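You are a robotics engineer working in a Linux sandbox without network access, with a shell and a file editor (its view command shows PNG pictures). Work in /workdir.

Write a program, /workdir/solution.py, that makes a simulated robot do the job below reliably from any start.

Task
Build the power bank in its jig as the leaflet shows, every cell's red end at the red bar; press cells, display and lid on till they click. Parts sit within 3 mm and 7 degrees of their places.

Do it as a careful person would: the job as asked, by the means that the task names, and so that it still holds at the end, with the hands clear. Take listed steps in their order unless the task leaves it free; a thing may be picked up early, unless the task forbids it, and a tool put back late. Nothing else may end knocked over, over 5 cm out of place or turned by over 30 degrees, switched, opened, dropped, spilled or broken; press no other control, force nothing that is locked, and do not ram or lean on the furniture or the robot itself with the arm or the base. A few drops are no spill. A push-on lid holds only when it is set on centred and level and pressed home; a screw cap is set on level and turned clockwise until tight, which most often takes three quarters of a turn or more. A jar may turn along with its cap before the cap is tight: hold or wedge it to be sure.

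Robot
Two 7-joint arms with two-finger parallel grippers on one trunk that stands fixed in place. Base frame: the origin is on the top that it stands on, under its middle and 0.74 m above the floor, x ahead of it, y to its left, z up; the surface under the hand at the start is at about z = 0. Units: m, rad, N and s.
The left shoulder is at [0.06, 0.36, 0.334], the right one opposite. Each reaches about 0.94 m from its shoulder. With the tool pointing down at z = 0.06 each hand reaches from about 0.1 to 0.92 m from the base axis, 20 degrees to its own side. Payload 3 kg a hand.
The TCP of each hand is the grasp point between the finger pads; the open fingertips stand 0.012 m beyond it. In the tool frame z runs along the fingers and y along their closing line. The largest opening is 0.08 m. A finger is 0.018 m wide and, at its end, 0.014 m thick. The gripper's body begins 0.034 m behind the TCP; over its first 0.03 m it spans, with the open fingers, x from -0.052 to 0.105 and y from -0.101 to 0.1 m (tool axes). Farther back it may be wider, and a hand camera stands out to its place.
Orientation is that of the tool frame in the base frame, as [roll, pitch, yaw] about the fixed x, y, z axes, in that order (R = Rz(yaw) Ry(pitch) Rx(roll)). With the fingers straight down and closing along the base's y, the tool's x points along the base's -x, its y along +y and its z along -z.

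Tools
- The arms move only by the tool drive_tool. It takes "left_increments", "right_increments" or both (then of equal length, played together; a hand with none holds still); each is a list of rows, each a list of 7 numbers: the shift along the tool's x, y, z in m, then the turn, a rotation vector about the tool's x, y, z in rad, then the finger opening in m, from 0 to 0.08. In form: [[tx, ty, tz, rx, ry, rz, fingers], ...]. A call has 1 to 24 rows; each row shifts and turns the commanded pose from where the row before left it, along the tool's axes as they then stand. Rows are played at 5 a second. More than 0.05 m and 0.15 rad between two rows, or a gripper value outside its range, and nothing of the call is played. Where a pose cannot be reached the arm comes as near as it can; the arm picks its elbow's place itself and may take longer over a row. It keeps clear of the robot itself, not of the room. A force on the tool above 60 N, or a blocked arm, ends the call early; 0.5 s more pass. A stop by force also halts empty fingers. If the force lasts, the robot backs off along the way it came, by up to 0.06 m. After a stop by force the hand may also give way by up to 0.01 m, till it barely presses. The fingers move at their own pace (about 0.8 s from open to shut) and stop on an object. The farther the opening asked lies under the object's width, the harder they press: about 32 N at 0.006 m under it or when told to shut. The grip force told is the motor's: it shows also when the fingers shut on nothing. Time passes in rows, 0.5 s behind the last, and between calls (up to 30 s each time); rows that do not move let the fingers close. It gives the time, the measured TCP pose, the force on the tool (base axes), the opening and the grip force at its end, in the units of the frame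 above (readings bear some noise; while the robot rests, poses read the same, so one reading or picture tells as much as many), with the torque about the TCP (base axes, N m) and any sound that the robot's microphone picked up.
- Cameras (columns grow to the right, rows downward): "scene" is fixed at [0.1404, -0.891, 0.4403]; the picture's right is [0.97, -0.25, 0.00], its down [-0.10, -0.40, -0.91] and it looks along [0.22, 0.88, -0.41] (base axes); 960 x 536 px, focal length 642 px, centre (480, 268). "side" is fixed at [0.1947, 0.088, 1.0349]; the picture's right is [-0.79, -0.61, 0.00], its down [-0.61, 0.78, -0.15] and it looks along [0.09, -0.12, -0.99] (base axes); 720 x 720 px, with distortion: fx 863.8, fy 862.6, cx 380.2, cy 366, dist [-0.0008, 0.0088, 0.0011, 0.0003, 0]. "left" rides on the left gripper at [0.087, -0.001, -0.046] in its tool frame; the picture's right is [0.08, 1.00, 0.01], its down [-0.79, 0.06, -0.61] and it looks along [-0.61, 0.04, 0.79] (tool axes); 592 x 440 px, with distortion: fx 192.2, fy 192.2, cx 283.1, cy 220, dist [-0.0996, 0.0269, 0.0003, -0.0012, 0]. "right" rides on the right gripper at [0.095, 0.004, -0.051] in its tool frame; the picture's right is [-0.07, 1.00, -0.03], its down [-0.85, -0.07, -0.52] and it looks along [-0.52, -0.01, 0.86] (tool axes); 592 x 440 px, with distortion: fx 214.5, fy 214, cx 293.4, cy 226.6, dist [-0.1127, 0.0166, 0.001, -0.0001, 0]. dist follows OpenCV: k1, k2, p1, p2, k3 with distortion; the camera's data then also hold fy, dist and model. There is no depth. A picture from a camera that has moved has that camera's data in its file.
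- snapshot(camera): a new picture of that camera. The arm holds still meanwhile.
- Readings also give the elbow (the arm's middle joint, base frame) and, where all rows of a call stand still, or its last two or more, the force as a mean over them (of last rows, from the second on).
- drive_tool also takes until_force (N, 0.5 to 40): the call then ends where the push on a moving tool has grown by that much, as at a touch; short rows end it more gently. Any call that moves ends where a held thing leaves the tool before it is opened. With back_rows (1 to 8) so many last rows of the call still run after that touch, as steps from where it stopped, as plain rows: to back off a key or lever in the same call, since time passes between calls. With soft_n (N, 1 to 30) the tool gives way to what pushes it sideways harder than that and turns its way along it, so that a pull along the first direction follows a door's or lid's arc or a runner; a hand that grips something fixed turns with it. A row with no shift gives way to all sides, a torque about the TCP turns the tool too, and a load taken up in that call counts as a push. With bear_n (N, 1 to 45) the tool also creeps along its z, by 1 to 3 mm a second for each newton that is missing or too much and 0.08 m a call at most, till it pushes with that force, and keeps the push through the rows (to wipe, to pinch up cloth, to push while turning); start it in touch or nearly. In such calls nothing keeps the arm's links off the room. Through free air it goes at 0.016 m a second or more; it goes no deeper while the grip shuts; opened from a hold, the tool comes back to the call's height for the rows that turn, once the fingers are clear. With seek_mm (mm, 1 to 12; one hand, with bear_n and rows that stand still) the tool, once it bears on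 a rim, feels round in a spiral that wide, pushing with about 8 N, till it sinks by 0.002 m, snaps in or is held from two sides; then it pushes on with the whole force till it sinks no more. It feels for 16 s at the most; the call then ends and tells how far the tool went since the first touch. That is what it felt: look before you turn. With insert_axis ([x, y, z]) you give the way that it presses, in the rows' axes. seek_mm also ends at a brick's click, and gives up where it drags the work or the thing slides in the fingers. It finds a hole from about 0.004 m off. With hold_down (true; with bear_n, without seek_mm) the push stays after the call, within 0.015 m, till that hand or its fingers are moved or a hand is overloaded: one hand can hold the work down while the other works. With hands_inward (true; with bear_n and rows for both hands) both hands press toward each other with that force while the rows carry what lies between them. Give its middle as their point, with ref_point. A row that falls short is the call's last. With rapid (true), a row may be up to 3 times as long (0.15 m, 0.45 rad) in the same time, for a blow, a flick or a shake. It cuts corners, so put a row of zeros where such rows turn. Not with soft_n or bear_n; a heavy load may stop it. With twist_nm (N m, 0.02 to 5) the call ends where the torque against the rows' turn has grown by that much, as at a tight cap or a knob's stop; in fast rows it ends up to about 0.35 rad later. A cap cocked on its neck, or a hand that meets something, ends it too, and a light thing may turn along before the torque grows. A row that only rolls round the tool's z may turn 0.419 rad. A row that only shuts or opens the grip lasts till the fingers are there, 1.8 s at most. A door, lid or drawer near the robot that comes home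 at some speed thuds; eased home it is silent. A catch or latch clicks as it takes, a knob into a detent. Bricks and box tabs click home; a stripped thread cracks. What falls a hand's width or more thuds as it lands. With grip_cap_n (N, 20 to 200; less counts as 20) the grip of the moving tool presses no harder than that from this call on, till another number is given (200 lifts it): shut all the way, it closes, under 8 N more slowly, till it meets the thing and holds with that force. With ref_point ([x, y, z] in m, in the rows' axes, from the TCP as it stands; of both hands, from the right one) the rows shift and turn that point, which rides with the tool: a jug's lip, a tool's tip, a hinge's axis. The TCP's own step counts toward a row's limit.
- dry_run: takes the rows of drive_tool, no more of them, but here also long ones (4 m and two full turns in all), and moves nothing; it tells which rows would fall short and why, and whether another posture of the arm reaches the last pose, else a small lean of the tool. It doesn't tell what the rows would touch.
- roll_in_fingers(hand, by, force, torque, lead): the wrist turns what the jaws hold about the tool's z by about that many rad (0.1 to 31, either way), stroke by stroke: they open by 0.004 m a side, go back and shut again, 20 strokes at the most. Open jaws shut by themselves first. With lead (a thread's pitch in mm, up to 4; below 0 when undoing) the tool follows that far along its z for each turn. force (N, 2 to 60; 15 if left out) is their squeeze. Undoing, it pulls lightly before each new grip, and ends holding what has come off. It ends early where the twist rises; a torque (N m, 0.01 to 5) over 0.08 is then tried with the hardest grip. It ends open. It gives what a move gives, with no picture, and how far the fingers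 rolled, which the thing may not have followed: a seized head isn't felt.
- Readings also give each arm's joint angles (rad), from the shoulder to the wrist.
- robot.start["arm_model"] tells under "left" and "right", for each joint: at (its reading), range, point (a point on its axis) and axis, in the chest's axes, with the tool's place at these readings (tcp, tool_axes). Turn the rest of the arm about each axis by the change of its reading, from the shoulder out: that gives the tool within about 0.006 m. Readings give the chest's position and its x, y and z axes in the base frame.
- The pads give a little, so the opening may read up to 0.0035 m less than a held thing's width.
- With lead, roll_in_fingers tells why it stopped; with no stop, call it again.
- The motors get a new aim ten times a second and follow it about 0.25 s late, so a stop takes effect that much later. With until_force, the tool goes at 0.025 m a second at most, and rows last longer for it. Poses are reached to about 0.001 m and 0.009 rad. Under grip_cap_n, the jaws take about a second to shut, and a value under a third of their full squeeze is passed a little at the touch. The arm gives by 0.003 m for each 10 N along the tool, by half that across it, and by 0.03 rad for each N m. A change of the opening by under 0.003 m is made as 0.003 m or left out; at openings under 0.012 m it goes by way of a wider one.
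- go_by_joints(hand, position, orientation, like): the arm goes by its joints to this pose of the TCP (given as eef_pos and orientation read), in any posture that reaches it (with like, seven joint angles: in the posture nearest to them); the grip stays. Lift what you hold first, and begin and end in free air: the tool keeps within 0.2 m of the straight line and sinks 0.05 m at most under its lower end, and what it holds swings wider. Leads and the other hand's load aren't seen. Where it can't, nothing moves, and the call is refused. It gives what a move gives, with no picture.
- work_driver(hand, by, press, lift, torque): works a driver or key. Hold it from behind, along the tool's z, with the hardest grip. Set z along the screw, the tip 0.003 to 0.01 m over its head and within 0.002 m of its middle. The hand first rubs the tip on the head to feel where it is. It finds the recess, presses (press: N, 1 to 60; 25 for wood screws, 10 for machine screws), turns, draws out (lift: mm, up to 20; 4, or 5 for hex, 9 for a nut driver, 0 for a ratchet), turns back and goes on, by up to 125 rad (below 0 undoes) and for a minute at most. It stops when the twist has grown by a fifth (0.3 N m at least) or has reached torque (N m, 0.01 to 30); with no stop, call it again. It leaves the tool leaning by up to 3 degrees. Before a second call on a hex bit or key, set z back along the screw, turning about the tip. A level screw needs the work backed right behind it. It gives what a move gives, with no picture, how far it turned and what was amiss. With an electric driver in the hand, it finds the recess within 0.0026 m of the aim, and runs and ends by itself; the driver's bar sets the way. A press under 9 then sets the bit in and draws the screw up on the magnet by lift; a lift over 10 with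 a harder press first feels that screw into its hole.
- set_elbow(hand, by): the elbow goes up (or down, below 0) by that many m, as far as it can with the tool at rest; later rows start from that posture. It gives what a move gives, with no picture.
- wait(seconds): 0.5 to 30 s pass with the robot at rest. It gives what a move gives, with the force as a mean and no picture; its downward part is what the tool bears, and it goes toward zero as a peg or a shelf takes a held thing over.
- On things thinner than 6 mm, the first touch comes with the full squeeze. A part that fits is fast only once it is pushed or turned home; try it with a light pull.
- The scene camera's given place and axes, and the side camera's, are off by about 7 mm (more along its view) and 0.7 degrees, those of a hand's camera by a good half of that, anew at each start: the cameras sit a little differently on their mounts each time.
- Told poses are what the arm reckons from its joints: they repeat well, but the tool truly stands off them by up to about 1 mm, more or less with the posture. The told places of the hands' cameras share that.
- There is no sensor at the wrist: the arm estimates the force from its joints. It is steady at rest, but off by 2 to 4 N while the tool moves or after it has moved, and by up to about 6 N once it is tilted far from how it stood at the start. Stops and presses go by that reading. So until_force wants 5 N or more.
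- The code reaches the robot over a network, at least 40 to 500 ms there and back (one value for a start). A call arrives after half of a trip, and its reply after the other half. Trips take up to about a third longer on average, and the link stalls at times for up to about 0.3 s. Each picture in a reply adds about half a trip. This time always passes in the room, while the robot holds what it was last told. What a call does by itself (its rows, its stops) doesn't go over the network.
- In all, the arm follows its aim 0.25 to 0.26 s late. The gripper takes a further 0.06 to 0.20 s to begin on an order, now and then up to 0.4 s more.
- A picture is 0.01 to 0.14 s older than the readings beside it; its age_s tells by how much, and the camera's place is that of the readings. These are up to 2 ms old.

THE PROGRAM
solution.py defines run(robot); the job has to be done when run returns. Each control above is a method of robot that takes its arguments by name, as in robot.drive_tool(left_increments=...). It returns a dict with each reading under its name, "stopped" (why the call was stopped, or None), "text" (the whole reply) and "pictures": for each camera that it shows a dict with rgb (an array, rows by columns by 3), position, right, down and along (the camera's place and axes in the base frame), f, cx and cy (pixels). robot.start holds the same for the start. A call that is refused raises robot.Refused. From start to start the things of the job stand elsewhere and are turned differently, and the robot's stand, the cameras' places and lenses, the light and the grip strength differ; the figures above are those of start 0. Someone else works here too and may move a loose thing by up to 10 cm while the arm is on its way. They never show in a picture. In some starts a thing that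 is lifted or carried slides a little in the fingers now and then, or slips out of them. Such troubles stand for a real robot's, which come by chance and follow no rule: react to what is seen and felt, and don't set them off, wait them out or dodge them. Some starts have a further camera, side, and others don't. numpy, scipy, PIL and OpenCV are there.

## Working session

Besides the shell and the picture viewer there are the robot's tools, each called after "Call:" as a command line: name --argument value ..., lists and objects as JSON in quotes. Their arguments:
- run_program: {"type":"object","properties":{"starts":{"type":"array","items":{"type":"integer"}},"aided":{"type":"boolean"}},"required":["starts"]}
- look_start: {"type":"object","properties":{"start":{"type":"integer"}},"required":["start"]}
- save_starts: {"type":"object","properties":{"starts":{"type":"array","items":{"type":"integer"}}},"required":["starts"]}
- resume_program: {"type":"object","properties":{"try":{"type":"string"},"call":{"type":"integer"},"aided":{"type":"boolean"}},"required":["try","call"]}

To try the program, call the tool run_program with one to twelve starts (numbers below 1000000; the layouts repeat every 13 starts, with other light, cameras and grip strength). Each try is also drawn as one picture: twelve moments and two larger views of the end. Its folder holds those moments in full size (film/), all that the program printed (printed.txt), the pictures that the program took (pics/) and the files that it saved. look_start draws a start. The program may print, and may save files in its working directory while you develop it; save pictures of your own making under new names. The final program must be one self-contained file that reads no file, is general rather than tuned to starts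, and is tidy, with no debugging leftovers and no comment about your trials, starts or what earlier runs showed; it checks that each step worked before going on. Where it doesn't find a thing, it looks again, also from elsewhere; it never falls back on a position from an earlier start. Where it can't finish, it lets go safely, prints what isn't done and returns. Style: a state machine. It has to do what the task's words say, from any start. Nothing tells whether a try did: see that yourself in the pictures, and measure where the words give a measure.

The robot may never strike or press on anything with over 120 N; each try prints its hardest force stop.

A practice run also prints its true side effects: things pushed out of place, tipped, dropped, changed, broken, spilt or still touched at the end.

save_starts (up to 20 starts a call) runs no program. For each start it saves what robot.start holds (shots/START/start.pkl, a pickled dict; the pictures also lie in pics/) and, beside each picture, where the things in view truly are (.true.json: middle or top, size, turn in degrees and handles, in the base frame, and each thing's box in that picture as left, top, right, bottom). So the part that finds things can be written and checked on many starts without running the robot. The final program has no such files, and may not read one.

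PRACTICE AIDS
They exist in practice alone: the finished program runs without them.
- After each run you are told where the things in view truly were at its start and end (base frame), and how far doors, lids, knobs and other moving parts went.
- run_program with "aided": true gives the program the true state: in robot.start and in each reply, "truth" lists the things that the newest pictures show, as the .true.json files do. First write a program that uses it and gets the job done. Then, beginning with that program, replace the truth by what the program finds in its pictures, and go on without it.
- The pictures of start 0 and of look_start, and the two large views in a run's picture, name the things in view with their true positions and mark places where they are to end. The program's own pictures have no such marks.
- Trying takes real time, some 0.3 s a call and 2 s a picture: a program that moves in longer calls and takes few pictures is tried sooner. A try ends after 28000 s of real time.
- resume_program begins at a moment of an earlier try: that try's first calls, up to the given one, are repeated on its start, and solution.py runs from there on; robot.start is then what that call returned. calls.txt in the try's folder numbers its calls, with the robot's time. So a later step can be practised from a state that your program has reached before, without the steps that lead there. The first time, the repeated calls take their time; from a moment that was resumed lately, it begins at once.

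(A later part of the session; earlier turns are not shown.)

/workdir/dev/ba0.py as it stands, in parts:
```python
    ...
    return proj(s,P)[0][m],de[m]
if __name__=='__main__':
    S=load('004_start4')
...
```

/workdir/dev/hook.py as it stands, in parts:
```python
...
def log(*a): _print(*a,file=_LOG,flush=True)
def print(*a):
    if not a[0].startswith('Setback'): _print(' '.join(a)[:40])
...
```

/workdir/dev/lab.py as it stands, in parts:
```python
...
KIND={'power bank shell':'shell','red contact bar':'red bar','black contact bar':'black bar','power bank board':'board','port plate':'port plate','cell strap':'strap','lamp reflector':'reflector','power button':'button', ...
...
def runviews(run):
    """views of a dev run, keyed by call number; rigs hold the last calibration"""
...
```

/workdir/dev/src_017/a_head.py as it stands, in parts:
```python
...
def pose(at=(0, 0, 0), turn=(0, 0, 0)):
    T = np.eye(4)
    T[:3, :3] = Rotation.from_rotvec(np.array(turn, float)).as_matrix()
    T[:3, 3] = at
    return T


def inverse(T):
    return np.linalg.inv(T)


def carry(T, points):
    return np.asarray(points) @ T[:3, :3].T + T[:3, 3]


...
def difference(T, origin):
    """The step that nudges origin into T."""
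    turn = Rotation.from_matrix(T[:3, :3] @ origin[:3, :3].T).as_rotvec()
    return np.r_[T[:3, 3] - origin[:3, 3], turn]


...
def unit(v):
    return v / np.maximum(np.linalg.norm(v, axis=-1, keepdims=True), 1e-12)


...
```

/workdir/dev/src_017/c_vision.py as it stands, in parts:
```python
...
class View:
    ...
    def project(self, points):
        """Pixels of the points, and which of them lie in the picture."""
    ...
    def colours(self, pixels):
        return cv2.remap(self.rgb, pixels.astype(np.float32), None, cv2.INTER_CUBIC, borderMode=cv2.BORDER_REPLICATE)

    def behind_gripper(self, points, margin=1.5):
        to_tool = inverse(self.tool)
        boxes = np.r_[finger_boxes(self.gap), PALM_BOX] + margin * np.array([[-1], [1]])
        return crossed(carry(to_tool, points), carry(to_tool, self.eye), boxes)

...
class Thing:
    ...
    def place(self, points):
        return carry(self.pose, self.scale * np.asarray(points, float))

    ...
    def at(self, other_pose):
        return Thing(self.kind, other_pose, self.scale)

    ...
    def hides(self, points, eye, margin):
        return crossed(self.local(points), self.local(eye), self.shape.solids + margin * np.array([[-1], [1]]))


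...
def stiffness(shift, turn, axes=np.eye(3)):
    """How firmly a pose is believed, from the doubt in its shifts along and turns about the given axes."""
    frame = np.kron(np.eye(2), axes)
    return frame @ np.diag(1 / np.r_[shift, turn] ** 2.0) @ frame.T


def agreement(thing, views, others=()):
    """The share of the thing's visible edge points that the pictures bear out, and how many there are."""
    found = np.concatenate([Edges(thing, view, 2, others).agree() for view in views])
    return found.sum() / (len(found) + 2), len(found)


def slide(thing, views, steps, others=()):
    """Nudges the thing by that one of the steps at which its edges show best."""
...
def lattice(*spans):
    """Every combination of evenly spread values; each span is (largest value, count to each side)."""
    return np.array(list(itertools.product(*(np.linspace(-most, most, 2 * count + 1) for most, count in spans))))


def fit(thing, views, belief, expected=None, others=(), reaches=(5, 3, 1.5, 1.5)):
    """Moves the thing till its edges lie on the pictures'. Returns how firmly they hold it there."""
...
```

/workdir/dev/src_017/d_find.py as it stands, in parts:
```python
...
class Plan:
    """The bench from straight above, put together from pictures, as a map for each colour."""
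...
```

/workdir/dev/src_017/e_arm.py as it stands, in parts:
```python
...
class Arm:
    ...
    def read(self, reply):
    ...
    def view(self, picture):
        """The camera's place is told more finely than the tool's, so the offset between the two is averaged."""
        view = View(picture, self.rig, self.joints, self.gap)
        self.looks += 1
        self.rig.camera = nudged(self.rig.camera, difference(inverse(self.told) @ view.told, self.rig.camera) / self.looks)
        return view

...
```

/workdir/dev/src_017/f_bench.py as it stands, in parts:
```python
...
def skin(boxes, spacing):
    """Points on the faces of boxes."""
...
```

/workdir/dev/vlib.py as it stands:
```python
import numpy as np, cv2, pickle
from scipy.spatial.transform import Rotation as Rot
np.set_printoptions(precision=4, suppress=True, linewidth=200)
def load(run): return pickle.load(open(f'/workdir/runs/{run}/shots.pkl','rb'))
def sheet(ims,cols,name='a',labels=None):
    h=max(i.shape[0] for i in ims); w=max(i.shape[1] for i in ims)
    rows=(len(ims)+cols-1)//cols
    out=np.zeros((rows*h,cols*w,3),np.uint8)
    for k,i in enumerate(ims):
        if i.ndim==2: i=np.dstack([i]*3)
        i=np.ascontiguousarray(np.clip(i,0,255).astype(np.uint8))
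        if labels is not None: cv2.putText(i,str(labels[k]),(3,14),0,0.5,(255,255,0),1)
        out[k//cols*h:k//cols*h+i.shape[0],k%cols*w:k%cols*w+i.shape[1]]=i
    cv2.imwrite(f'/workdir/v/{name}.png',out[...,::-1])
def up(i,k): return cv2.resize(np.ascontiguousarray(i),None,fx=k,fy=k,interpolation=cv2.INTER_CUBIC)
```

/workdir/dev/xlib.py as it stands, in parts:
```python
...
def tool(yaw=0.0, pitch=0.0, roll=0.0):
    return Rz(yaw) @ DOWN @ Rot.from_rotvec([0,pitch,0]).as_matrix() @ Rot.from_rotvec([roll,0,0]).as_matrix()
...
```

View /workdir/v/a.png

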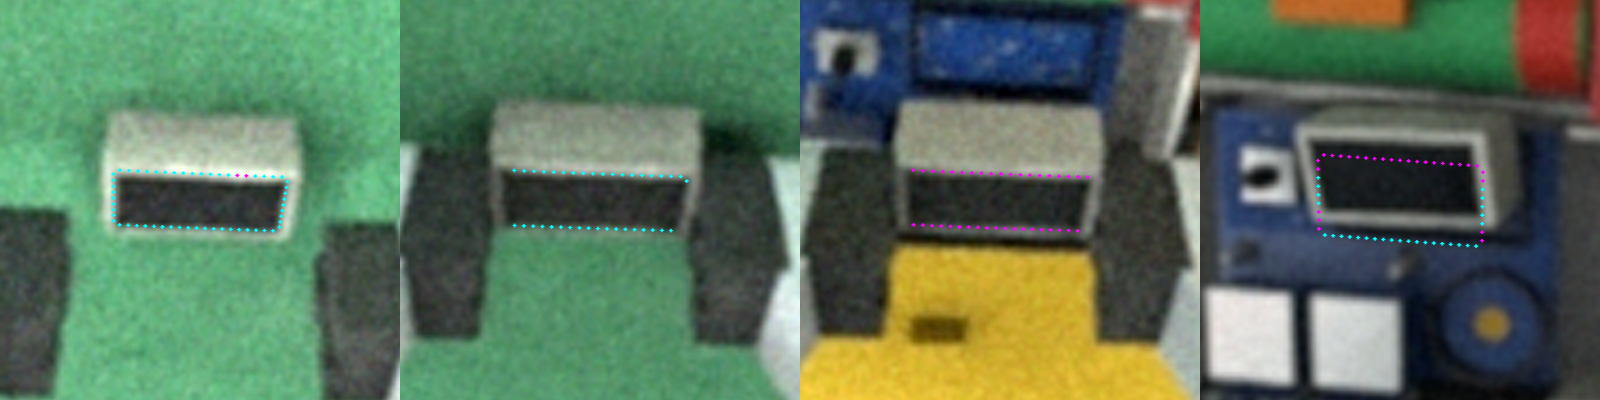

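```bash
cd /workdir/dev && cat > t14.py <<'E'
exec(open('lab.py').read())
import collections
for d in sorted(glob.glob('/workdir/runs/01[237]_*')):
    try: V,rigs=runviews(d.split('/')[-1])
    except Exception as e: print(d,e); continue
    ref=None; cnt=0; out=[]
    for n,s in V.S.items():
        if not s['part'] or not s['truth']: continue
        p=s['pic']; told=np.eye(4); told[:3,:3]=np.c_[p['right'],p['down'],p['along']]; told[:3,3]=1000*np.array(p['position']); tool=told@inverse(s['rig'][1])
        c=[x for x in s['truth'] if KIND.get(x['name'])==s['part'][0]]
        if not c: continue
        x=min(c,key=lambda x:np.linalg.norm(1000*np.array(x['centre'])-tool[:3,3])); loc=carry(inverse(tool),1000*np.array(x['centre']))
        if s['state']=='grasp': ref=loc; t0=x['tilt']; cnt+=1; k=0
        elif s['hold'] is not None and ref is not None:
            k+=1
            if np.abs(loc-ref).max()>1.5: out.append(f"   {n} {s['part'][0]} look#{k} tool {(loc-ref).round(1)} base {(tool[:3,:3]@(loc-ref)).round(1)} tilt {t0}->{x['tilt']}"); ref=loc
    L=open(d+'/log.txt').read()
    print(d.split('/')[-1],'grasps',cnt,'slipouts',sum('!!' in l and 'left the tool' in l for l in L.split('\n'))); print('\n'.join(out[:8])) if out else None
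E
python t14.py
```

```text
012_start0 grasps 2 slipouts 0
012_start4 grasps 3 slipouts 1
012_start5 grasps 1 slipouts 0
013_start0 grasps 7 slipouts 0
013_start11 grasps 17 slipouts 2
013_start12 grasps 6 slipouts 0
   368 cell look#1 tool [-1.5 -0.7 -0.1] base [-1.6  0.5  0.1] tilt 2->2
013_start4 grasps 4 slipouts 0
   146 shell look#4 tool [-0.4  0.1 -1.7] base [0.4 0.1 1.7] tilt 0->0
   254 board look#5 tool [-0.   0.2  3.3] base [-0.2  0.  -3.3] tilt 0->5
013_start5 grasps 4 slipouts 0
   234 board look#1 tool [0. 0. 2.] base [-0. -0. -2.] tilt 0->2
013_start8 grasps 12 slipouts 0
017_start13 grasps 11 slipouts 0
   534 cell look#6 tool [-1.8  1.5  0.6] base [ 1.2  1.6 -1.2] tilt 9->25
   1086 cell look#98 tool [ 1.6 -0.7 -0.4] base [-1.2 -0.9  1. ] tilt 9->25
017_start14 grasps 7 slipouts 1
017_start15 grasps 11 slipouts 0
017_start16 grasps 11 slipouts 1
   1055 cell look#33 tool [ 0.2 -0.4  2.2] base [ 0.2  1.  -2. ] tilt 9->8
   1300 cell look#72 tool [0.5 0.2 3.3] base [ 0.4  0.8 -3.2] tilt 9->9
   1474 cell look#100 tool [-0.  -0.6  1.5] base [ 0.1  1.1 -1.2] tilt 9->14
017_start17 grasps 14 slipouts 0
017_start18 grasps 11 slipouts 1
   527 cell look#1 tool [-0.1  0.8  1.6] base [-0.1 -0.3 -1.8] tilt 9->8
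   769 cell look#1 tool [0.1 0.2 2. ] base [ 0.1  0.4 -2. ] tilt 63->46
   778 cell look#2 tool [-1.2 -0.5 -8.2] base [-0.7 -1.9  8.1] tilt 63->30
   1063 cell look#47 tool [ 0.5 -0.4  1.6] base [ 0.4  0.9 -1.4] tilt 63->26
017_start19 grasps 15 slipouts 0
017_start20 grasps 10 slipouts 0
017_start21 grasps 10 slipouts 0
   497 cell look#1 tool [-0.1  1.3  4.9] base [ 1.3 -0.2 -4.9] tilt 99->102
017_start22 grasps 10 slipouts 0
   699 cell look#16 tool [0.3 1.5 0.2] base [ 0.4 -1.4 -0.6] tilt 9->3
   1126 cell look#84 tool [ 0.1 -0.8  1.6] base [ 0.6  0.9 -1.4] tilt 9->26
017_start23 grasps 17 slipouts 0
```

```bash
cd /workdir/dev && cat > t15.py <<'E'
exec(open('lab.py').read())
def pairs(pat='/workdir/runs/01[37]_*',most=3):
  for d in sorted(glob.glob(pat)):
    V,rigs=runviews(d.split('/')[-1]); ref=None
    for n,s in V.S.items():
        if not s['part'] or not s['truth']: continue
        c=[x for x in s['truth'] if KIND.get(x['name'])==s['part'][0]]
        if not c: continue
        p=s['pic']; told=np.eye(4); told[:3,:3]=np.c_[p['right'],p['down'],p['along']]; told[:3,3]=1000*np.array(p['position']); tool=told@inverse(s['rig'][1])
        x=min(c,key=lambda x:np.linalg.norm(1000*np.array(x['centre'])-tool[:3,3])); loc=carry(inverse(tool),1000*np.array(x['centre']))
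        if s['state']=='grasp': ref=loc; n0=n; k=0; hold=None; last=loc
        elif s['hold'] is not None and ref is not None:
            k+=1
            if hold is None: hold=s['hold']
            if k==1 or np.abs(loc-last).max()>1.5:
                last=loc; yield d.split('/')[-1],V[n0],V[n],Thing(s['part'][0],hold,s['part'][2]),loc-ref,x['tilt']
def slip(part,before,after):
    hold=part.pose
    points=skin(part.shape.solids+np.array([[0.2],[-0.2]]),part.radius/25)
    def shows(view,T):
        t=part.at(view.tool@T); P=t.place(points)
        return view.project(P)[1]&~view.behind_gripper(P)&~t.hides(P,view.eye,-0.35)
    points=points[shows(before,hold)]
    was=before.colours(before.project(part.at(before.tool@hold).place(points))[0][None])[0]
    down=unit(-after.tool[2,:3]*(1,0,1))
    steps=lattice((8,16),(min(0.3,12/part.radius),8))
    holds=[pose(9*Z+d*down,t*Y)@pose(-9*Z)@hold for d,t in steps]
    now=after.colours(np.array([after.project(part.at(after.tool@T).place(points))[0] for T in holds]))
    diff=np.log((now+20)/(was+20)); diff-=np.median(diff.mean(-1),axis=1)[:,None,None]
    light=diff.mean(-1,keepdims=True)
    cost=np.minimum(np.abs(light[...,0])*0.5+2*np.abs(diff-light).mean(-1),0.5).mean(1)
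    return steps,cost,len(points)
if __name__=='__main__':
    R=[]
    for name,a,b,part,true,tilt in pairs():
        steps,cost,N=slip(part,a,b); i=cost.argmin(); R.append((part.kind,name,b.n,steps[i],cost[i],cost[len(cost)//2],N,true,tilt))
    pickle.dump(R,open('/tmp/slip.pkl','wb'))
    import collections; print(collections.Counter(r[0] for r in R))
    for k,name,n,st,c,c0,N,true,tilt in sorted(R,key=lambda r:r[0]):
        if abs(st[0])>0.6 or abs(st[1])>0.045 or abs(true[2])>1.3: print(f'{k:10s}',name[1:].replace('start',''),n,st,f'{c:.3f} {c0:.3f}',N,true.round(1),tilt)
E
time python t15.py
```

```text
Counter({'cell': 80, 'board': 18, 'shell': 17, 'red bar': 17, 'black bar': 17, 'port plate': 14, 'strap': 5, 'display': 5, 'lid': 4, 'reflector': 3, 'button': 2})
black bar  13_0 225 [-0.5   0.16] 0.219 0.239 263 [ 0.9 -0.6 -0.2] 1
black bar  13_11 199 [2.5  0.05] 0.233 0.242 247 [ 0.4  0.2 -0. ] 1
black bar  13_12 203 [-2.    0.05] 0.223 0.228 302 [ 0.1 -0.5  0.3] 1
black bar  13_4 206 [ 8.   -0.06] 0.185 0.216 238 [-0.8  0.3  0.1] 2
black bar  13_5 201 [-6.5  -0.02] 0.246 0.275 177 [-0.  -0.6 -0.7] 1
black bar  13_8 219 [2.   0.02] 0.201 0.212 213 [ 0.5 -0.   0.1] 2
black bar  17_13 234 [4.5  0.09] 0.275 0.283 227 [ 0.1  0.4 -1. ] 0
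black bar  17_15 199 [3.5  0.09] 0.337 0.344 248 [ 0.5 -0.4  0.1] 1
black bar  17_16 199 [ 4.5  -0.18] 0.211 0.227 314 [0.1 0.4 0.1] 1
black bar  17_17 198 [5.5 0. ] 0.254 0.263 210 [-0.2  0.5 -0.3] 1
black bar  17_18 199 [-4.5  -0.18] 0.254 0.260 230 [-0.6 -0.2 -0.9] 1
black bar  17_19 206 [6.   0.06] 0.190 0.207 204 [-0.2 -0.2 -0. ] 1
black bar  17_20 198 [2.5  0.02] 0.218 0.233 270 [-0.6 -0.1  0.4] 1
black bar  17_21 223 [8.   0.02] 0.212 0.217 203 [0.  0.7 0.3] 2
black bar  17_23 202 [4.5  0.06] 0.187 0.193 194 [ 0.5 -0.1 -0.2] 1
board      13_4 254 [2.   0.08] 0.132 0.295 817 [-0.   0.2  3.3] 5
board      13_5 234 [1.   0.04] 0.110 0.214 918 [0. 0. 2.] 2
button     17_23 819 [ 1.  -0.3] 0.129 0.141 1330 [-0.1 -0.4 -0.2] 1
cell       13_0 332 [ 0.5  -0.08] 0.166 0.171 976 [ 0.5 -0.7  0.2] 9
cell       13_11 571 [-0.5  -0.08] 0.145 0.147 1003 [-0.4 -0.3  0.6] 63
cell       13_8 462 [ 0.5  -0.22] 0.152 0.157 808 [ 0.4 -0.6 -0.2] 9
cell       17_13 452 [ 0.5  -0.08] 0.146 0.146 982 [-0.8  0.5 -0. ] 9
cell       17_15 380 [-0.5  -0.08] 0.186 0.190 1022 [0.1 0.2 0.4] 8
cell       17_16 389 [ 0.   -0.11] 0.187 0.190 982 [-0.  -0.   0.1] 27
cell       17_16 690 [ 1.   -0.04] 0.125 0.143 1032 [-0.7 -0.2  1.3] 40
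cell       17_16 1066 [3. 0.] 0.185 0.244 1031 [ 0.2 -0.8  2.5] 25
cell       17_16 1300 [6. 0.] 0.255 0.356 1031 [ 0.7 -0.2  5.5] 9
cell       17_16 1474 [ 8.  -0.3] 0.258 0.340 1031 [ 0.6 -0.8  7. ] 14
cell       17_17 631 [0.   0.26] 0.116 0.125 866 [ 0.4 -0.6  0.6] 19
cell       17_18 379 [ 1.5  -0.19] 0.149 0.153 1028 [-0.2 -0.2  1.2] 20
cell       17_18 481 [7.   0.26] 0.144 0.178 1024 [-0.1  0.9  0.4] 26
cell       17_18 527 [3.5  0.04] 0.177 0.270 1251 [-0.1  0.8  1.6] 8
cell       17_18 769 [1.   0.08] 0.142 0.151 1189 [0.1 0.2 2. ] 46
cell       17_18 778 [8.  0.3] 0.252 0.302 1189 [-1.1 -0.2 -6.2] 30
cell       17_18 1063 [8.  0.3] 0.272 0.294 1189 [-0.6 -0.6 -4.6] 26
cell       17_19 463 [0.   0.08] 0.098 0.101 854 [0.6 0.6 0.1] 23
cell       17_19 524 [0.   0.08] 0.119 0.120 854 [-0.7  0.7 -0.5] 25
cell       17_20 407 [0.   0.08] 0.137 0.140 1022 [-0.5  0.3  0.2] 43
cell       17_20 885 [1. 0.] 0.104 0.115 1220 [ 0.2  0.3 -0.1] 42
cell       17_21 497 [4.5 0. ] 0.101 0.228 836 [-0.1  1.3  4.9] 102
cell       17_21 574 [ 0.5  -0.11] 0.114 0.116 836 [-0.4  0.4 -0.7] 9
cell       17_22 1126 [1.5 0. ] 0.155 0.179 1189 [0.4 0.7 1.7] 26
cell       17_23 299 [0.5  0.08] 0.121 0.121 811 [ 0.4 -0.4  0.1] 3
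cell       17_23 375 [0.   0.08] 0.084 0.085 812 [-0.4 -0.6  0.3] 153
cell       17_23 584 [-1.5   0.26] 0.164 0.168 901 [-0.6  0.7  0.3] 42
cell       17_23 608 [ 0.   -0.08] 0.089 0.092 814 [-1.2 -0.6  0.5] 45
display    17_23 699 [1.   0.15] 0.103 0.108 1304 [ 0.9  0.4 -0. ] 0
port plate 13_0 300 [7.   0.08] 0.202 0.221 525 [-0.5  0.2  0.1] 0
port plate 13_12 334 [-2.5  0. ] 0.193 0.193 478 [-1.1 -1.2 -1.2] 0
port plate 13_8 294 [6.5  0.23] 0.194 0.205 400 [-0.5  0.2  0.7] 0
port plate 17_13 300 [8.   0.23] 0.246 0.264 489 [-0.2 -0.  -0.7] 0
port plate 17_15 262 [8.   0.19] 0.347 0.384 459 [-0.5 -0.7  0.3] 0
port plate 17_16 267 [ 3.  -0.3] 0.316 0.327 575 [0.8 0.2 0.3] 0
port plate 17_18 311 [6.5  0.23] 0.264 0.277 476 [ 0.8  0.2 -0.4] 0
port plate 17_19 272 [7.5  0.23] 0.212 0.219 425 [-0.2 -0.8 -0.5] 0
port plate 17_20 269 [ 1.5 -0.3] 0.240 0.248 552 [0.3 0.7 0.4] 1
port plate 17_21 292 [1.5 0. ] 0.183 0.186 436 [ 0.1 -0.1  0.5] 0
port plate 17_22 269 [8.  0.3] 0.323 0.343 446 [-0.6  0.7 -0.1] 0
port plate 17_23 270 [7.   0.23] 0.213 0.237 436 [0.1 0.8 0.1] 0
red bar    13_0 194 [-0.5   0.11] 0.256 0.318 238 [-0.6 -0.  -0.2] 1
red bar    13_11 166 [-5.5   0.05] 0.346 0.352 41 [-0.2 -0.5  0.4] 1
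red bar    13_12 170 [ 5.5  -0.05] 0.167 0.190 301 [ 0.3  0.2 -0. ] 1
red bar    13_4 175 [3.   0.04] 0.162 0.182 237 [-0.6 -0.4 -0.2] 1
red bar    13_5 169 [-2.5  0. ] 0.208 0.222 174 [-0.7 -0.7  0.1] 1
red bar    13_8 170 [-2.5  -0.02] 0.304 0.330 65 [0.2 1.2 0.3] 24
red bar    17_13 205 [ 3.5  -0.07] 0.316 0.360 181 [-0.4  0.  -0.3] 0
red bar    17_14 176 [-1.  0.] 0.265 0.268 175 [-0.7 -0.5 -0.9] 1
red bar    17_15 169 [-1.5  0. ] 0.223 0.235 173 [ 0.3  0.2 -0.1] 1
red bar    17_16 171 [ 3.5  -0.18] 0.274 0.321 290 [-0.   0.7  0.1] 1
red bar    17_17 169 [1.   0.04] 0.213 0.218 210 [-0.1 -0.8  0.1] 0
red bar    17_18 171 [-3.5   0.12] 0.360 0.414 182 [-0.3  0.1  0. ] 1
red bar    17_19 176 [2.   0.06] 0.224 0.227 204 [-0.3  0.3 -0.6] 1
red bar    17_20 169 [-7.    0.02] 0.301 0.355 252 [ 0.8 -1.  -0.7] 1
red bar    17_21 173 [-5.5   0.02] 0.312 0.337 170 [-0.7  0.9 -1. ] 1
red bar    17_23 172 [-1.   -0.02] 0.242 0.243 199 [ 1.1 -0.1  0.1] 1
reflector  13_11 691 [1.  0.3] 0.173 0.187 1796 [0.  0.1 0.3] 0
reflector  17_23 764 [2.  0.3] 0.248 0.260 1880 [0.5 0.7 0.3] 0
real	0m28.931s
user	0m27.742s
sys	0m0.682s
```

```bash
cd /workdir/dev && cat > t16.py <<'E'
__name__='x'; exec(open('t15.py').read())
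def measure(part,view):
    steady,slid=(part.at(view.tool@part.pose) for _ in range(2)); axes=view.tool[:3,:3]
    fit(steady,[view],stiffness((0.4,0.3,0.01),(1e-4,1e-4,0.01),axes),reaches=(1.5,1.5))
    arm=slid.pose[:3,3]-carry(view.tool,9*Z)
    slide(slid,[view],np.array([np.r_[np.cross(t*axes[:,1],arm)-(d+3)*Z,t*axes[:,1]] for d,t in lattice((5,10),(min(0.2,10/part.radius),8))]))
    fit(slid,[view],stiffness((0.4,0.3,1),(1e-4,0.03,0.01),axes),reaches=(2,1.5,1.5))
    return [(difference(inverse(view.tool)@t.pose,part.pose),agreement(t,[view])) for t in (steady,slid)]
R=[]
for name,a,b,part,true,tilt in pairs(): R.append((part.kind,name,b.n,measure(part,b),true,tilt,agreement(part.at(a.tool@part.pose),[a])[0]))
for k,name,n,((d0,(a0,N)),(d1,(a1,_))),true,tilt,ag in sorted(R,key=lambda r:r[0]):
    if a1>a0+0.1 and (abs(d1[2])>0.8 or abs(d1[4])>0.03) or abs(d0[0])>0.9 or abs(true[2])>1.3: print(f'{k:10s}',name[1:].replace('start',''),n,f'x {d0[0]:.1f}',d1[[0,2,4]],f'{ag:.2f} | {a0:.2f} {a1:.2f}',N,true.round(1),tilt)
E
time python t16.py
```

```text
black bar  13_4 206 x 0.1 [-1.66  6.92 -0.11] 0.88 | 0.74 0.91 101 [-0.8  0.3  0.1] 2
board      13_4 254 x 0.1 [0.72 3.24 0.09] 0.86 | 0.08 0.87 60 [-0.   0.2  3.3] 5
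board      13_5 234 x 0.8 [0.13 1.78 0.04] 0.77 | 0.43 0.93 68 [0. 0. 2.] 2
button     17_23 819 x -0.2 [-1.3   0.22 -0.09] 0.87 | 0.73 0.86 13 [-0.1 -0.4 -0.2] 1
cell       13_12 368 x -0.0 [0.08 0.8  0.03] 0.74 | 0.53 0.64 45 [-1.5 -0.7 -0.1] 2
cell       17_16 690 x 0.5 [-0.07  0.46 -0.05] 0.42 | 0.83 0.84 79 [-0.7 -0.2  1.3] 40
cell       17_16 1066 x 0.0 [-0.61  2.2   0.  ] 0.72 | 0.30 0.83 45 [ 0.2 -0.8  2.5] 25
cell       17_16 1300 x 0.0 [ 0.04  1.3  -0.14] 0.72 | 0.13 0.54 45 [ 0.7 -0.2  5.5] 9
cell       17_16 1474 x -0.1 [-0.46  7.78 -0.23] 0.72 | 0.15 0.11 46 [ 0.6 -0.8  7. ] 14
cell       17_18 527 x 0.0 [-0.02  0.38 -0.06] 0.38 | 0.18 0.49 43 [-0.1  0.8  1.6] 8
cell       17_18 769 x -0.3 [0.02 2.68 0.09] 0.56 | 0.51 0.72 39 [0.1 0.2 2. ] 46
cell       17_18 778 x -0.0 [ 0.48  7.   -0.02] 0.56 | 0.00 0.21 44 [-1.1 -0.2 -6.2] 30
cell       17_18 1063 x -0.0 [0.54 8.61 0.06] 0.56 | 0.07 0.31 40 [-0.6 -0.6 -4.6] 26
cell       17_21 497 x 0.1 [0.6  4.31 0.1 ] 0.38 | 0.09 0.76 74 [-0.1  1.3  4.9] 102
cell       17_22 1126 x 1.0 [-0.05  0.96  0.  ] 0.62 | 0.69 0.73 49 [0.4 0.7 1.7] 26
cell       17_23 584 x 1.5 [0.88 0.48 0.17] 0.05 | 0.89 0.93 73 [-0.6  0.7  0.3] 42
display    17_17 737 x 0.0 [-2.12 -1.79 -0.19] 0.95 | 0.00 0.95 38 [ 0.7  0.6 -0.6] 0
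lid        17_23 856 x 0.1 [-0.43 -1.42 -0.01] 0.20 | 0.28 0.50 231 [-0.3  0.8 -0.3] 2
red bar    13_8 170 x 0.0 [1.11 5.71 0.07] 0.21 | 0.09 0.31 32 [0.2 1.2 0.3] 24
red bar    17_21 173 x -0.0 [-0.05 -2.18 -0.  ] 0.41 | 0.76 0.92 49 [-0.7  0.9 -1. ] 1
shell      17_18 139 x 1.0 [-0.11  1.05 -0.01] 0.12 | 0.43 0.49 194 [-0.2  0.3 -0.4] 0
real	0m16.806s
user	0m16.275s
sys	0m0.352s
```

```bash
cd /workdir && for f in runs/012_start4 runs/013_start11 runs/017_start14 runs/017_start16 runs/017_start18; do echo $f; grep -n -B3 -A1 '^    \[.*left the tool' $f/log.txt | cut -c1-250; done; sed -n '/left the tool/,$p' runs/017_start14/log.txt | grep -v " dry " | cut -c1-170 | sed -n 3,30p
```

```text
runs/012_start4
33-    [206] feel [-0.39  0.23 -0.2 ] z 18.72 F [-1.2 -0.5  1. ] gap 13.90
34-  grasp gap-width -1.43 hold [ -0.17  -0.06 -24.66   0.02   0.21  -0.03]
35-  bring hold change [ 0.58  0.03 -0.    0.06 -0.01 -0.07]
36:    [215] stopped in row 4 (left hand): the held thing left the tool; the commanded pose is now the measured one
37-  !! insert [215] the left arm was stopped: stopped in row 4 (left hand): the held thing left the tool; the commanded pose is now the measured one
runs/013_start11
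7-    [132] feel [-0.07  0.29  0.21] z 12.63 F [-0.3  2.2  2.6] gap 28.50
8-  grasp gap-width -1.29 hold [ -0.12  12.75 -18.67  -0.09   0.    89.94]
9-  bring hold change [ 0.    0.02 -0.    0.   -0.   -0.  ]
10:    [139] stopped in row 4 (left hand): the held thing left the tool; the commanded pose is now the measured one
11-  !! insert [139] the left arm was stopped: stopped in row 4 (left hand): the held thing left the tool; the commanded pose is now the measured one
--
177-  approach left grip 65 at 0 cost 1.1 drop 6.6 [449. 360.  16.] [-0.   -0.   -2.81] [ 0.    0.   -1.55]
178-    [533] feel [-0.07 -0.15 -0.3 ] z 15.72 F [0.  0.8 0.8] gap 72.20
179-  grasp gap-width -0.96 hold [  0.12   0.39 -13.35   0.    -0.11  -0.23]
180:    [538] stopped in row 4 (left hand): the held thing left the tool; the commanded pose is now the measured one
181-  !! bring [538] the left arm was stopped: stopped in row 4 (left hand): the held thing left the tool; the commanded pose is now the measured one
runs/017_start14
81-  approach right grip 2 at 0 cost 10.5 drop 0.0 [ 251. -352.   26.] [-0.02  0.35  1.63] [-0.    0.    0.06]
82-    [286] feel [ 0.43 -0.28  0.15] z 26.14 F [0.5 0.3 1.2] gap 14.00
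83-  grasp gap-width -0.90 hold [  0.32  -0.   -28.65   0.05   0.   -90.  ]
84:    [291] stopped in row 14 (right hand): the held thing left the tool; the commanded pose is now the measured one
85-  !! bring [291] the right arm was stopped: stopped in row 14 (right hand): the held thing left the tool; the commanded pose is now the measured one
runs/017_start16
571-  approach left grip 65 at 0 cost 1.9 drop 0.0 [206. 264.  14.] [ 0.29  0.53 -0.5 ] [ 0.  -0.  -1.2]
572-    [1653] feel [-0.36  0.41  0.11] z 13.81 F [-0.3  1.4  1.9] gap 73.00
573-  grasp gap-width -1.03 hold [  0.44   0.   -13.43   0.     0.   180.  ]
574:    [1658] stopped in row 4 (left hand): the held thing left the tool; the commanded pose is now the measured one
575-  !! bring [1658] the left arm was stopped: stopped in row 4 (left hand): the held thing left the tool; the commanded pose is now the measured one
runs/017_start18
275-  bring hold change [ 0.07 -0.   -0.   -0.   -0.    0.05]
276-    home 1 [-0.07  0.19 -0.08  1.54 -0.09  1.27]
277-    [713] feel [ 1.63 -0.89  7.26] z 36.88 F [-2.9  0.   0.5] gap 15.90
278:    [716] stopped in row 4 (left hand): the held thing left the tool; the commanded pose is now the measured one
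279-  !! bring [716] the left arm was stopped: stopped in row 4 (left hand): the held thing left the tool; the commanded pose is now the measured one
  recover -> next_step
== step 4 port plate call 294 t 621
  search -> next_step
== step 4 port plate call 308 t 639
    sight [312, 315] [-4.31  0.3  -2.1  -0.   -0.   -0.18] [0.4 0.1] foot 6.43
  !! approach [315] the port plate isn't where it was
  recover -> next_step
== step 4 port plate call 316 t 648
    [319] untwist
  search -> next_step
== step 4 port plate call 331 t 673
    sight [335, 338] [ 2.51  1.39 -2.6   0.   -0.   -2.51] [0.37 0.15] foot -1.26
  !! approach [338] the port plate isn't where it was
  recover -> next_step
== step 4 port plate call 339 t 685
  search -> next_step
== step 4 port plate call 351 t 703
    sight [356, 359] [ 2.81 -1.58 -3.05  0.   -0.    2.21] [0.13 0.35] foot 1.78
  !! approach [359] the port plate isn't where it was
  recover -> next_step
== step 4 port plate call 360 t 714
  search -> next_step
== step 4 port plate call 372 t 728
  make_room -> approach
    sight [377, 380] [ 0.31  0.34 -0.06  0.    0.   -0.04] [0.74 0.81] foot 0.51
    sight [377, 380, 384] [-0.04 -0.08  0.17  0.   -0.   -0.11] [0.68 0.77 0.7 ] foot 0.68
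    home 2 [ 0.44 -0.57 -0.25  2.9   0.78  0.45]
  approach right grip 65 at 0 cost 0.8 drop 0.0 [144. -67.  18.] [-0.    0.    2.41] [ 0.   -0.    1.71]
```

```bash
cd /workdir && grep -v " dry \|feel\|home \|heard\|verdict\|hold" runs/017_start21/log.txt | cut -c1-190 | sed -n 1,75p
```

```text
  scale 1.0608 level -4.37 missing ['display'] [('leaflet', array([546.,  19.])), ('neighbours', array([ 500., -590.]))] [322.47 -70.06   4.12   0.    -0.   -94.88]
== step 0 shell call 118 t 379
    [122] untwist
    sight [126, 129] [ 0.22  0.4   0.39 -0.    0.   -0.03] [0.95 0.99] foot 0.50
    sight [126, 129, 132] [ 0.02 -0.01 -0.08  0.   -0.    0.01] [0.95 0.99 0.99] foot 0.42
  approach right grip 25 at -13 cost 0.5 drop 0.0 [457. -61.  15.] [-0. -0.  0.] [-0.   -0.   -0.09]
== step 1 red bar call 152 t 416
    sight [158, 161] [-0.64  0.61 -0.57 -0.   -0.   -0.04] [0.94 0.93] foot 3.67
    sight [158, 161, 164] [ 0.06  0.01  0.01  0.   -0.   -0.  ] [0.92 0.93 0.97] foot 3.68
  approach left grip 2 at -36 cost 11.9 drop 0.0 [524. 162.  23.] [-0.04 -0.42 -1.66] [ 0.   -0.   -1.65]
    [173] TRUTH off [-0.94  0.14 -2.32] tilt 1
    base [182, 185] [-0.5   0.13  0.07] 0.75
== step 2 black bar call 185 t 461
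    sight [189, 192] [-2.39  4.23  1.26 -0.01 -1.7  -0.34] [0.13 0.  ] foot 2.78
  !! approach [192] the black bar isn't where it was
  recover -> next_step
== step 2 black bar call 193 t 467
  search -> next_step
== step 2 black bar call 205 t 478
    sight [209, 212] [-0.    1.25 -0.16  0.   -0.    0.01] [0.95 0.5 ] foot 3.52
    sight [209, 212, 215] [ 0.65 -0.22 -0.35 -0.    0.    0.  ] [0.89 0.42 0.47] foot 3.17
  approach left grip 2 at 0 cost 4.4 drop 0.0 [493. 123.  24.] [-0.01 -0.12 -1.67] [-0.   -0.   -1.65]
    [223] TRUTH off [ 0.16  0.25 -1.07] tilt 2
    base [233, 236] [-0.1  -0.47 -0.2 ] 0.83
== step 3 board call 236 t 519
    sight [242, 245] [ 0.13  0.26 -0.03 -0.    0.   -0.04] [0.95 0.92] foot 11.73
    sight [242, 245, 248] [ 0.01 -0.05 -0.07 -0.    0.    0.03] [0.95 0.91 0.8 ] foot 11.66
  approach right grip 29 at 13 cost 0.3 drop 0.0 [ 373. -251.   25.] [0.   0.   1.49] [-0.   -0.    1.49]
    base [266, 269] [-0.14  0.07  0.03] 0.77
== step 4 port plate call 269 t 550
    sight [277, 280] [ 0.22  0.15 -0.09  0.    0.   -0.03] [0.89 0.81] foot 4.17
    sight [277, 280, 283] [-0.04 -0.   -0.03 -0.   -0.    0.03] [0.89 0.81 0.61] foot 4.14
  approach left grip 2 at 0 cost 2.7 drop 0.0 [ 245. -240.   28.] [ 0.    0.   -1.65] [-0.    0.   -3.23]
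    base [300, 303] [ 0.05  0.02 -0.04] 0.96 [ 0.61 -0.12  0.06] 0.78
== step 5 cell call 303 t 588
    sight [307, 310] [ 0.29 -2.93 -1.5  -0.    0.   -1.07] [0.44 0.45] foot 3.15
    sight [307, 310, 313] [ 0.02 -0.01  1.1  -3.75 -0.    0.01] [0.44 0.43 0.29] foot 2.02
  !! approach [313] the cell isn't where it was
  recover -> next_step
== step 5 cell call 314 t 660
  search -> next_step
== step 5 cell call 326 t 670
    sight [330, 333] [ 0.01  0.14 -0.37  0.    0.    0.08] [0.87 0.83] foot 4.61
    sight [330, 333, 336] [ 0.03 -0.05  0.1  -0.    0.   -0.02] [0.87 0.81 0.77] foot 4.72
  approach left grip 65 at 0 cost 0.9 drop 6.9 [416.  78.  23.] [-0.   -0.   -1.67] [-0.    0.   -1.66]
    base [360, 363] [ 0.29  0.62 -0.07] 0.93 [0.46 0.55 0.05] 0.67
== step 6 cell call 363 t 775
    sight [367, 370] [ 1.16 -5.97  1.59 -0.   -0.   -0.67] [0.4 0.5] foot 6.51
    sight [367, 370, 373] [-0.06  0.81 -1.58  0.   -0.   -0.07] [0.41 0.47 0.37] foot 4.92
  !! approach [373] the cell isn't where it was
  recover -> next_step
== step 6 cell call 374 t 813
  search -> next_step
== step 6 cell call 386 t 826
    sight [390, 393] [-0.14 -0.06 -0.5  -0.   -0.   -0.1 ] [0.85 0.91] foot 4.55
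    sight [390, 393, 396] [ 0.04 -0.04  0.22 -0.   -0.    0.05] [0.84 0.92 0.82] foot 4.77
  approach left grip 65 at 0 cost 1.0 drop 6.9 [421. 131.  23.] [ 0.    0.   -1.67] [-0.    0.   -1.66]
    base [422, 425] [0.31 0.26 0.05] 0.95 [0.28 0.41 0.15] 0.68
== step 7 cell call 425 t 904
    sight [429, 432] [-0.3  -0.1   0.45  0.   -0.    0.09] [0.76 0.73] foot 0.26
  !! approach [434] the left hand has no clear way
  recover -> next_step
== step 7 cell call 435 t 941
    sight [441, 444] [-0.07  0.21 -0.06  0.   -0.   -0.01] [0.64 0.66] foot 0.20
    sight [441, 444, 447] [ 0.14 -0.05  0.23 -0.    0.    0.11] [0.72 0.62 0.69] foot 0.43
  approach left grip 65 at 0 cost 1.7 drop 7.1 [339. 285.  18.] [ 0.29  0.08 -1.3 ] [-0.    0.   -1.66]
    base [475, 478] [-0.05 -0.36 -0.02] 0.81 [-0.15 -0.57  0.12] 0.72
== step 8 cell call 478 t 1005
    sight [483, 486] [ 0.46  0.   -0.07  0.   -0.   -0.12] [0.79 0.85] foot 0.19
    sight [483, 486, 489] [ 0.01 -0.07  0.02 -0.    0.    0.03] [0.79 0.84 0.73] foot 0.21
  approach left grip 65 at 0 cost 1.3 drop 7.1 [461. 269.  19.] [0.   0.   0.83] [-0.    0.   -1.66]
    [497] TRUTH off [0.12 0.29 5.  ] tilt 102
    base [513, 516] [0.44 0.25 0.05] 0.92 [0.33 0.83 0.19] 0.77
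== step 9 cell call 516 t 1063
    sight [522, 527] [-3.75  1.26 -2.19 -0.    0.   -3.82] [0.   0.01] foot -2.26
```

```bash
cd /workdir/dev && cat > t13.py <<'E'
exec(open('lab.py').read())
V,rigs=runviews('017_start21')
last={}
for n,s in V.S.items():
    if n>330: break
    for x in s['truth'] or []:
        c=np.array(x['centre'])*1000
        L=last.setdefault(x['name'],[])
        if not any(np.linalg.norm(c-o)<2.5 for o in L):
            L.append(c)
            if n>60 : print(n,s['state'],x['name'],c,x['tilt'],x['yaw'])
print({k:[tuple(map(int,c)) for c in v[:6 if 'cell' in k else 1]] for k,v in last.items()})
early=[V[n] for n in V.S if n<70]
p=Plan(early,6)
im=np.clip(p.rgb*1.3,0,255).astype(np.uint8)[::-1,::-1][60:,130:-130]
cv2.imwrite('/workdir/v/a.png',cv2.resize(im,None,fx=2.2,fy=2.2,interpolation=cv2.INTER_CUBIC)[...,::-1])
E
python t13.py
```

```text
64 survey loudspeaker [351. 393.   8.] 0 -95.0
140 bring power bank shell [321. -70.  38.] 0 -95.0
149 check power bank shell [322. -70.  16.] 0 -95.0
173 bring red contact bar [361. -49.  44.] 1 -95.0
173 bring black contact bar [493. 123.   9.] 9 -96.0
173 bring round cell [418. 131.  10.] 2 -96.0
173 bring round cell [413.  77.  10.] 4 -96.0
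173 bring parts mat [411. 132.   4.] 0 -96.0
182 check red contact bar [361. -47.  15.] 0 -95.0
223 bring black contact bar [289. -41.  42.] 2 -95.0
223 bring round cell [421. 131.  10.] 2 -96.0
223 bring round cell [416.  78.  10.] 5 -96.0
233 check black contact bar [288. -41.  15.] 0 -95.0
256 bring power bank board [ 316. -140.   39.] 0 -95.0
266 check power bank board [ 316. -139.   19.] 0 -95.0
292 bring port plate [ 314. -165.   43.] 0 -95.0
300 check port plate [ 315. -165.   17.] 0 -96.0
317 search leaflet [646.  11. 129.] 0 -95.0
{'power bank shell': [(457, -75, 8)], 'red contact bar': [(525, 123, 9)], 'black contact bar': [(483, 127, 9)], 'power bank board': [(383, -238, 13)], 'port plate': [(245, -240, 11)], 'cell strap': [(303, -279, 9)], 'lamp reflector': [(434, -415, 1)], 'power button': [(548, -295, 3)], 'round cell': [(462, 269, 5), (409, 134, 10), (404, 79, 10), (337, 289, 5), (123, 150, 5), (169, 69, 5)], 'power bank lid': [(260, -411, 14)], 'parts mat': [(364, -284, 2)], 'leaflet': [(643, 11, 129)], 'thumb screw': [(419, 368, 8)], 'loudspeaker': [(351, 393, 8)]}
```

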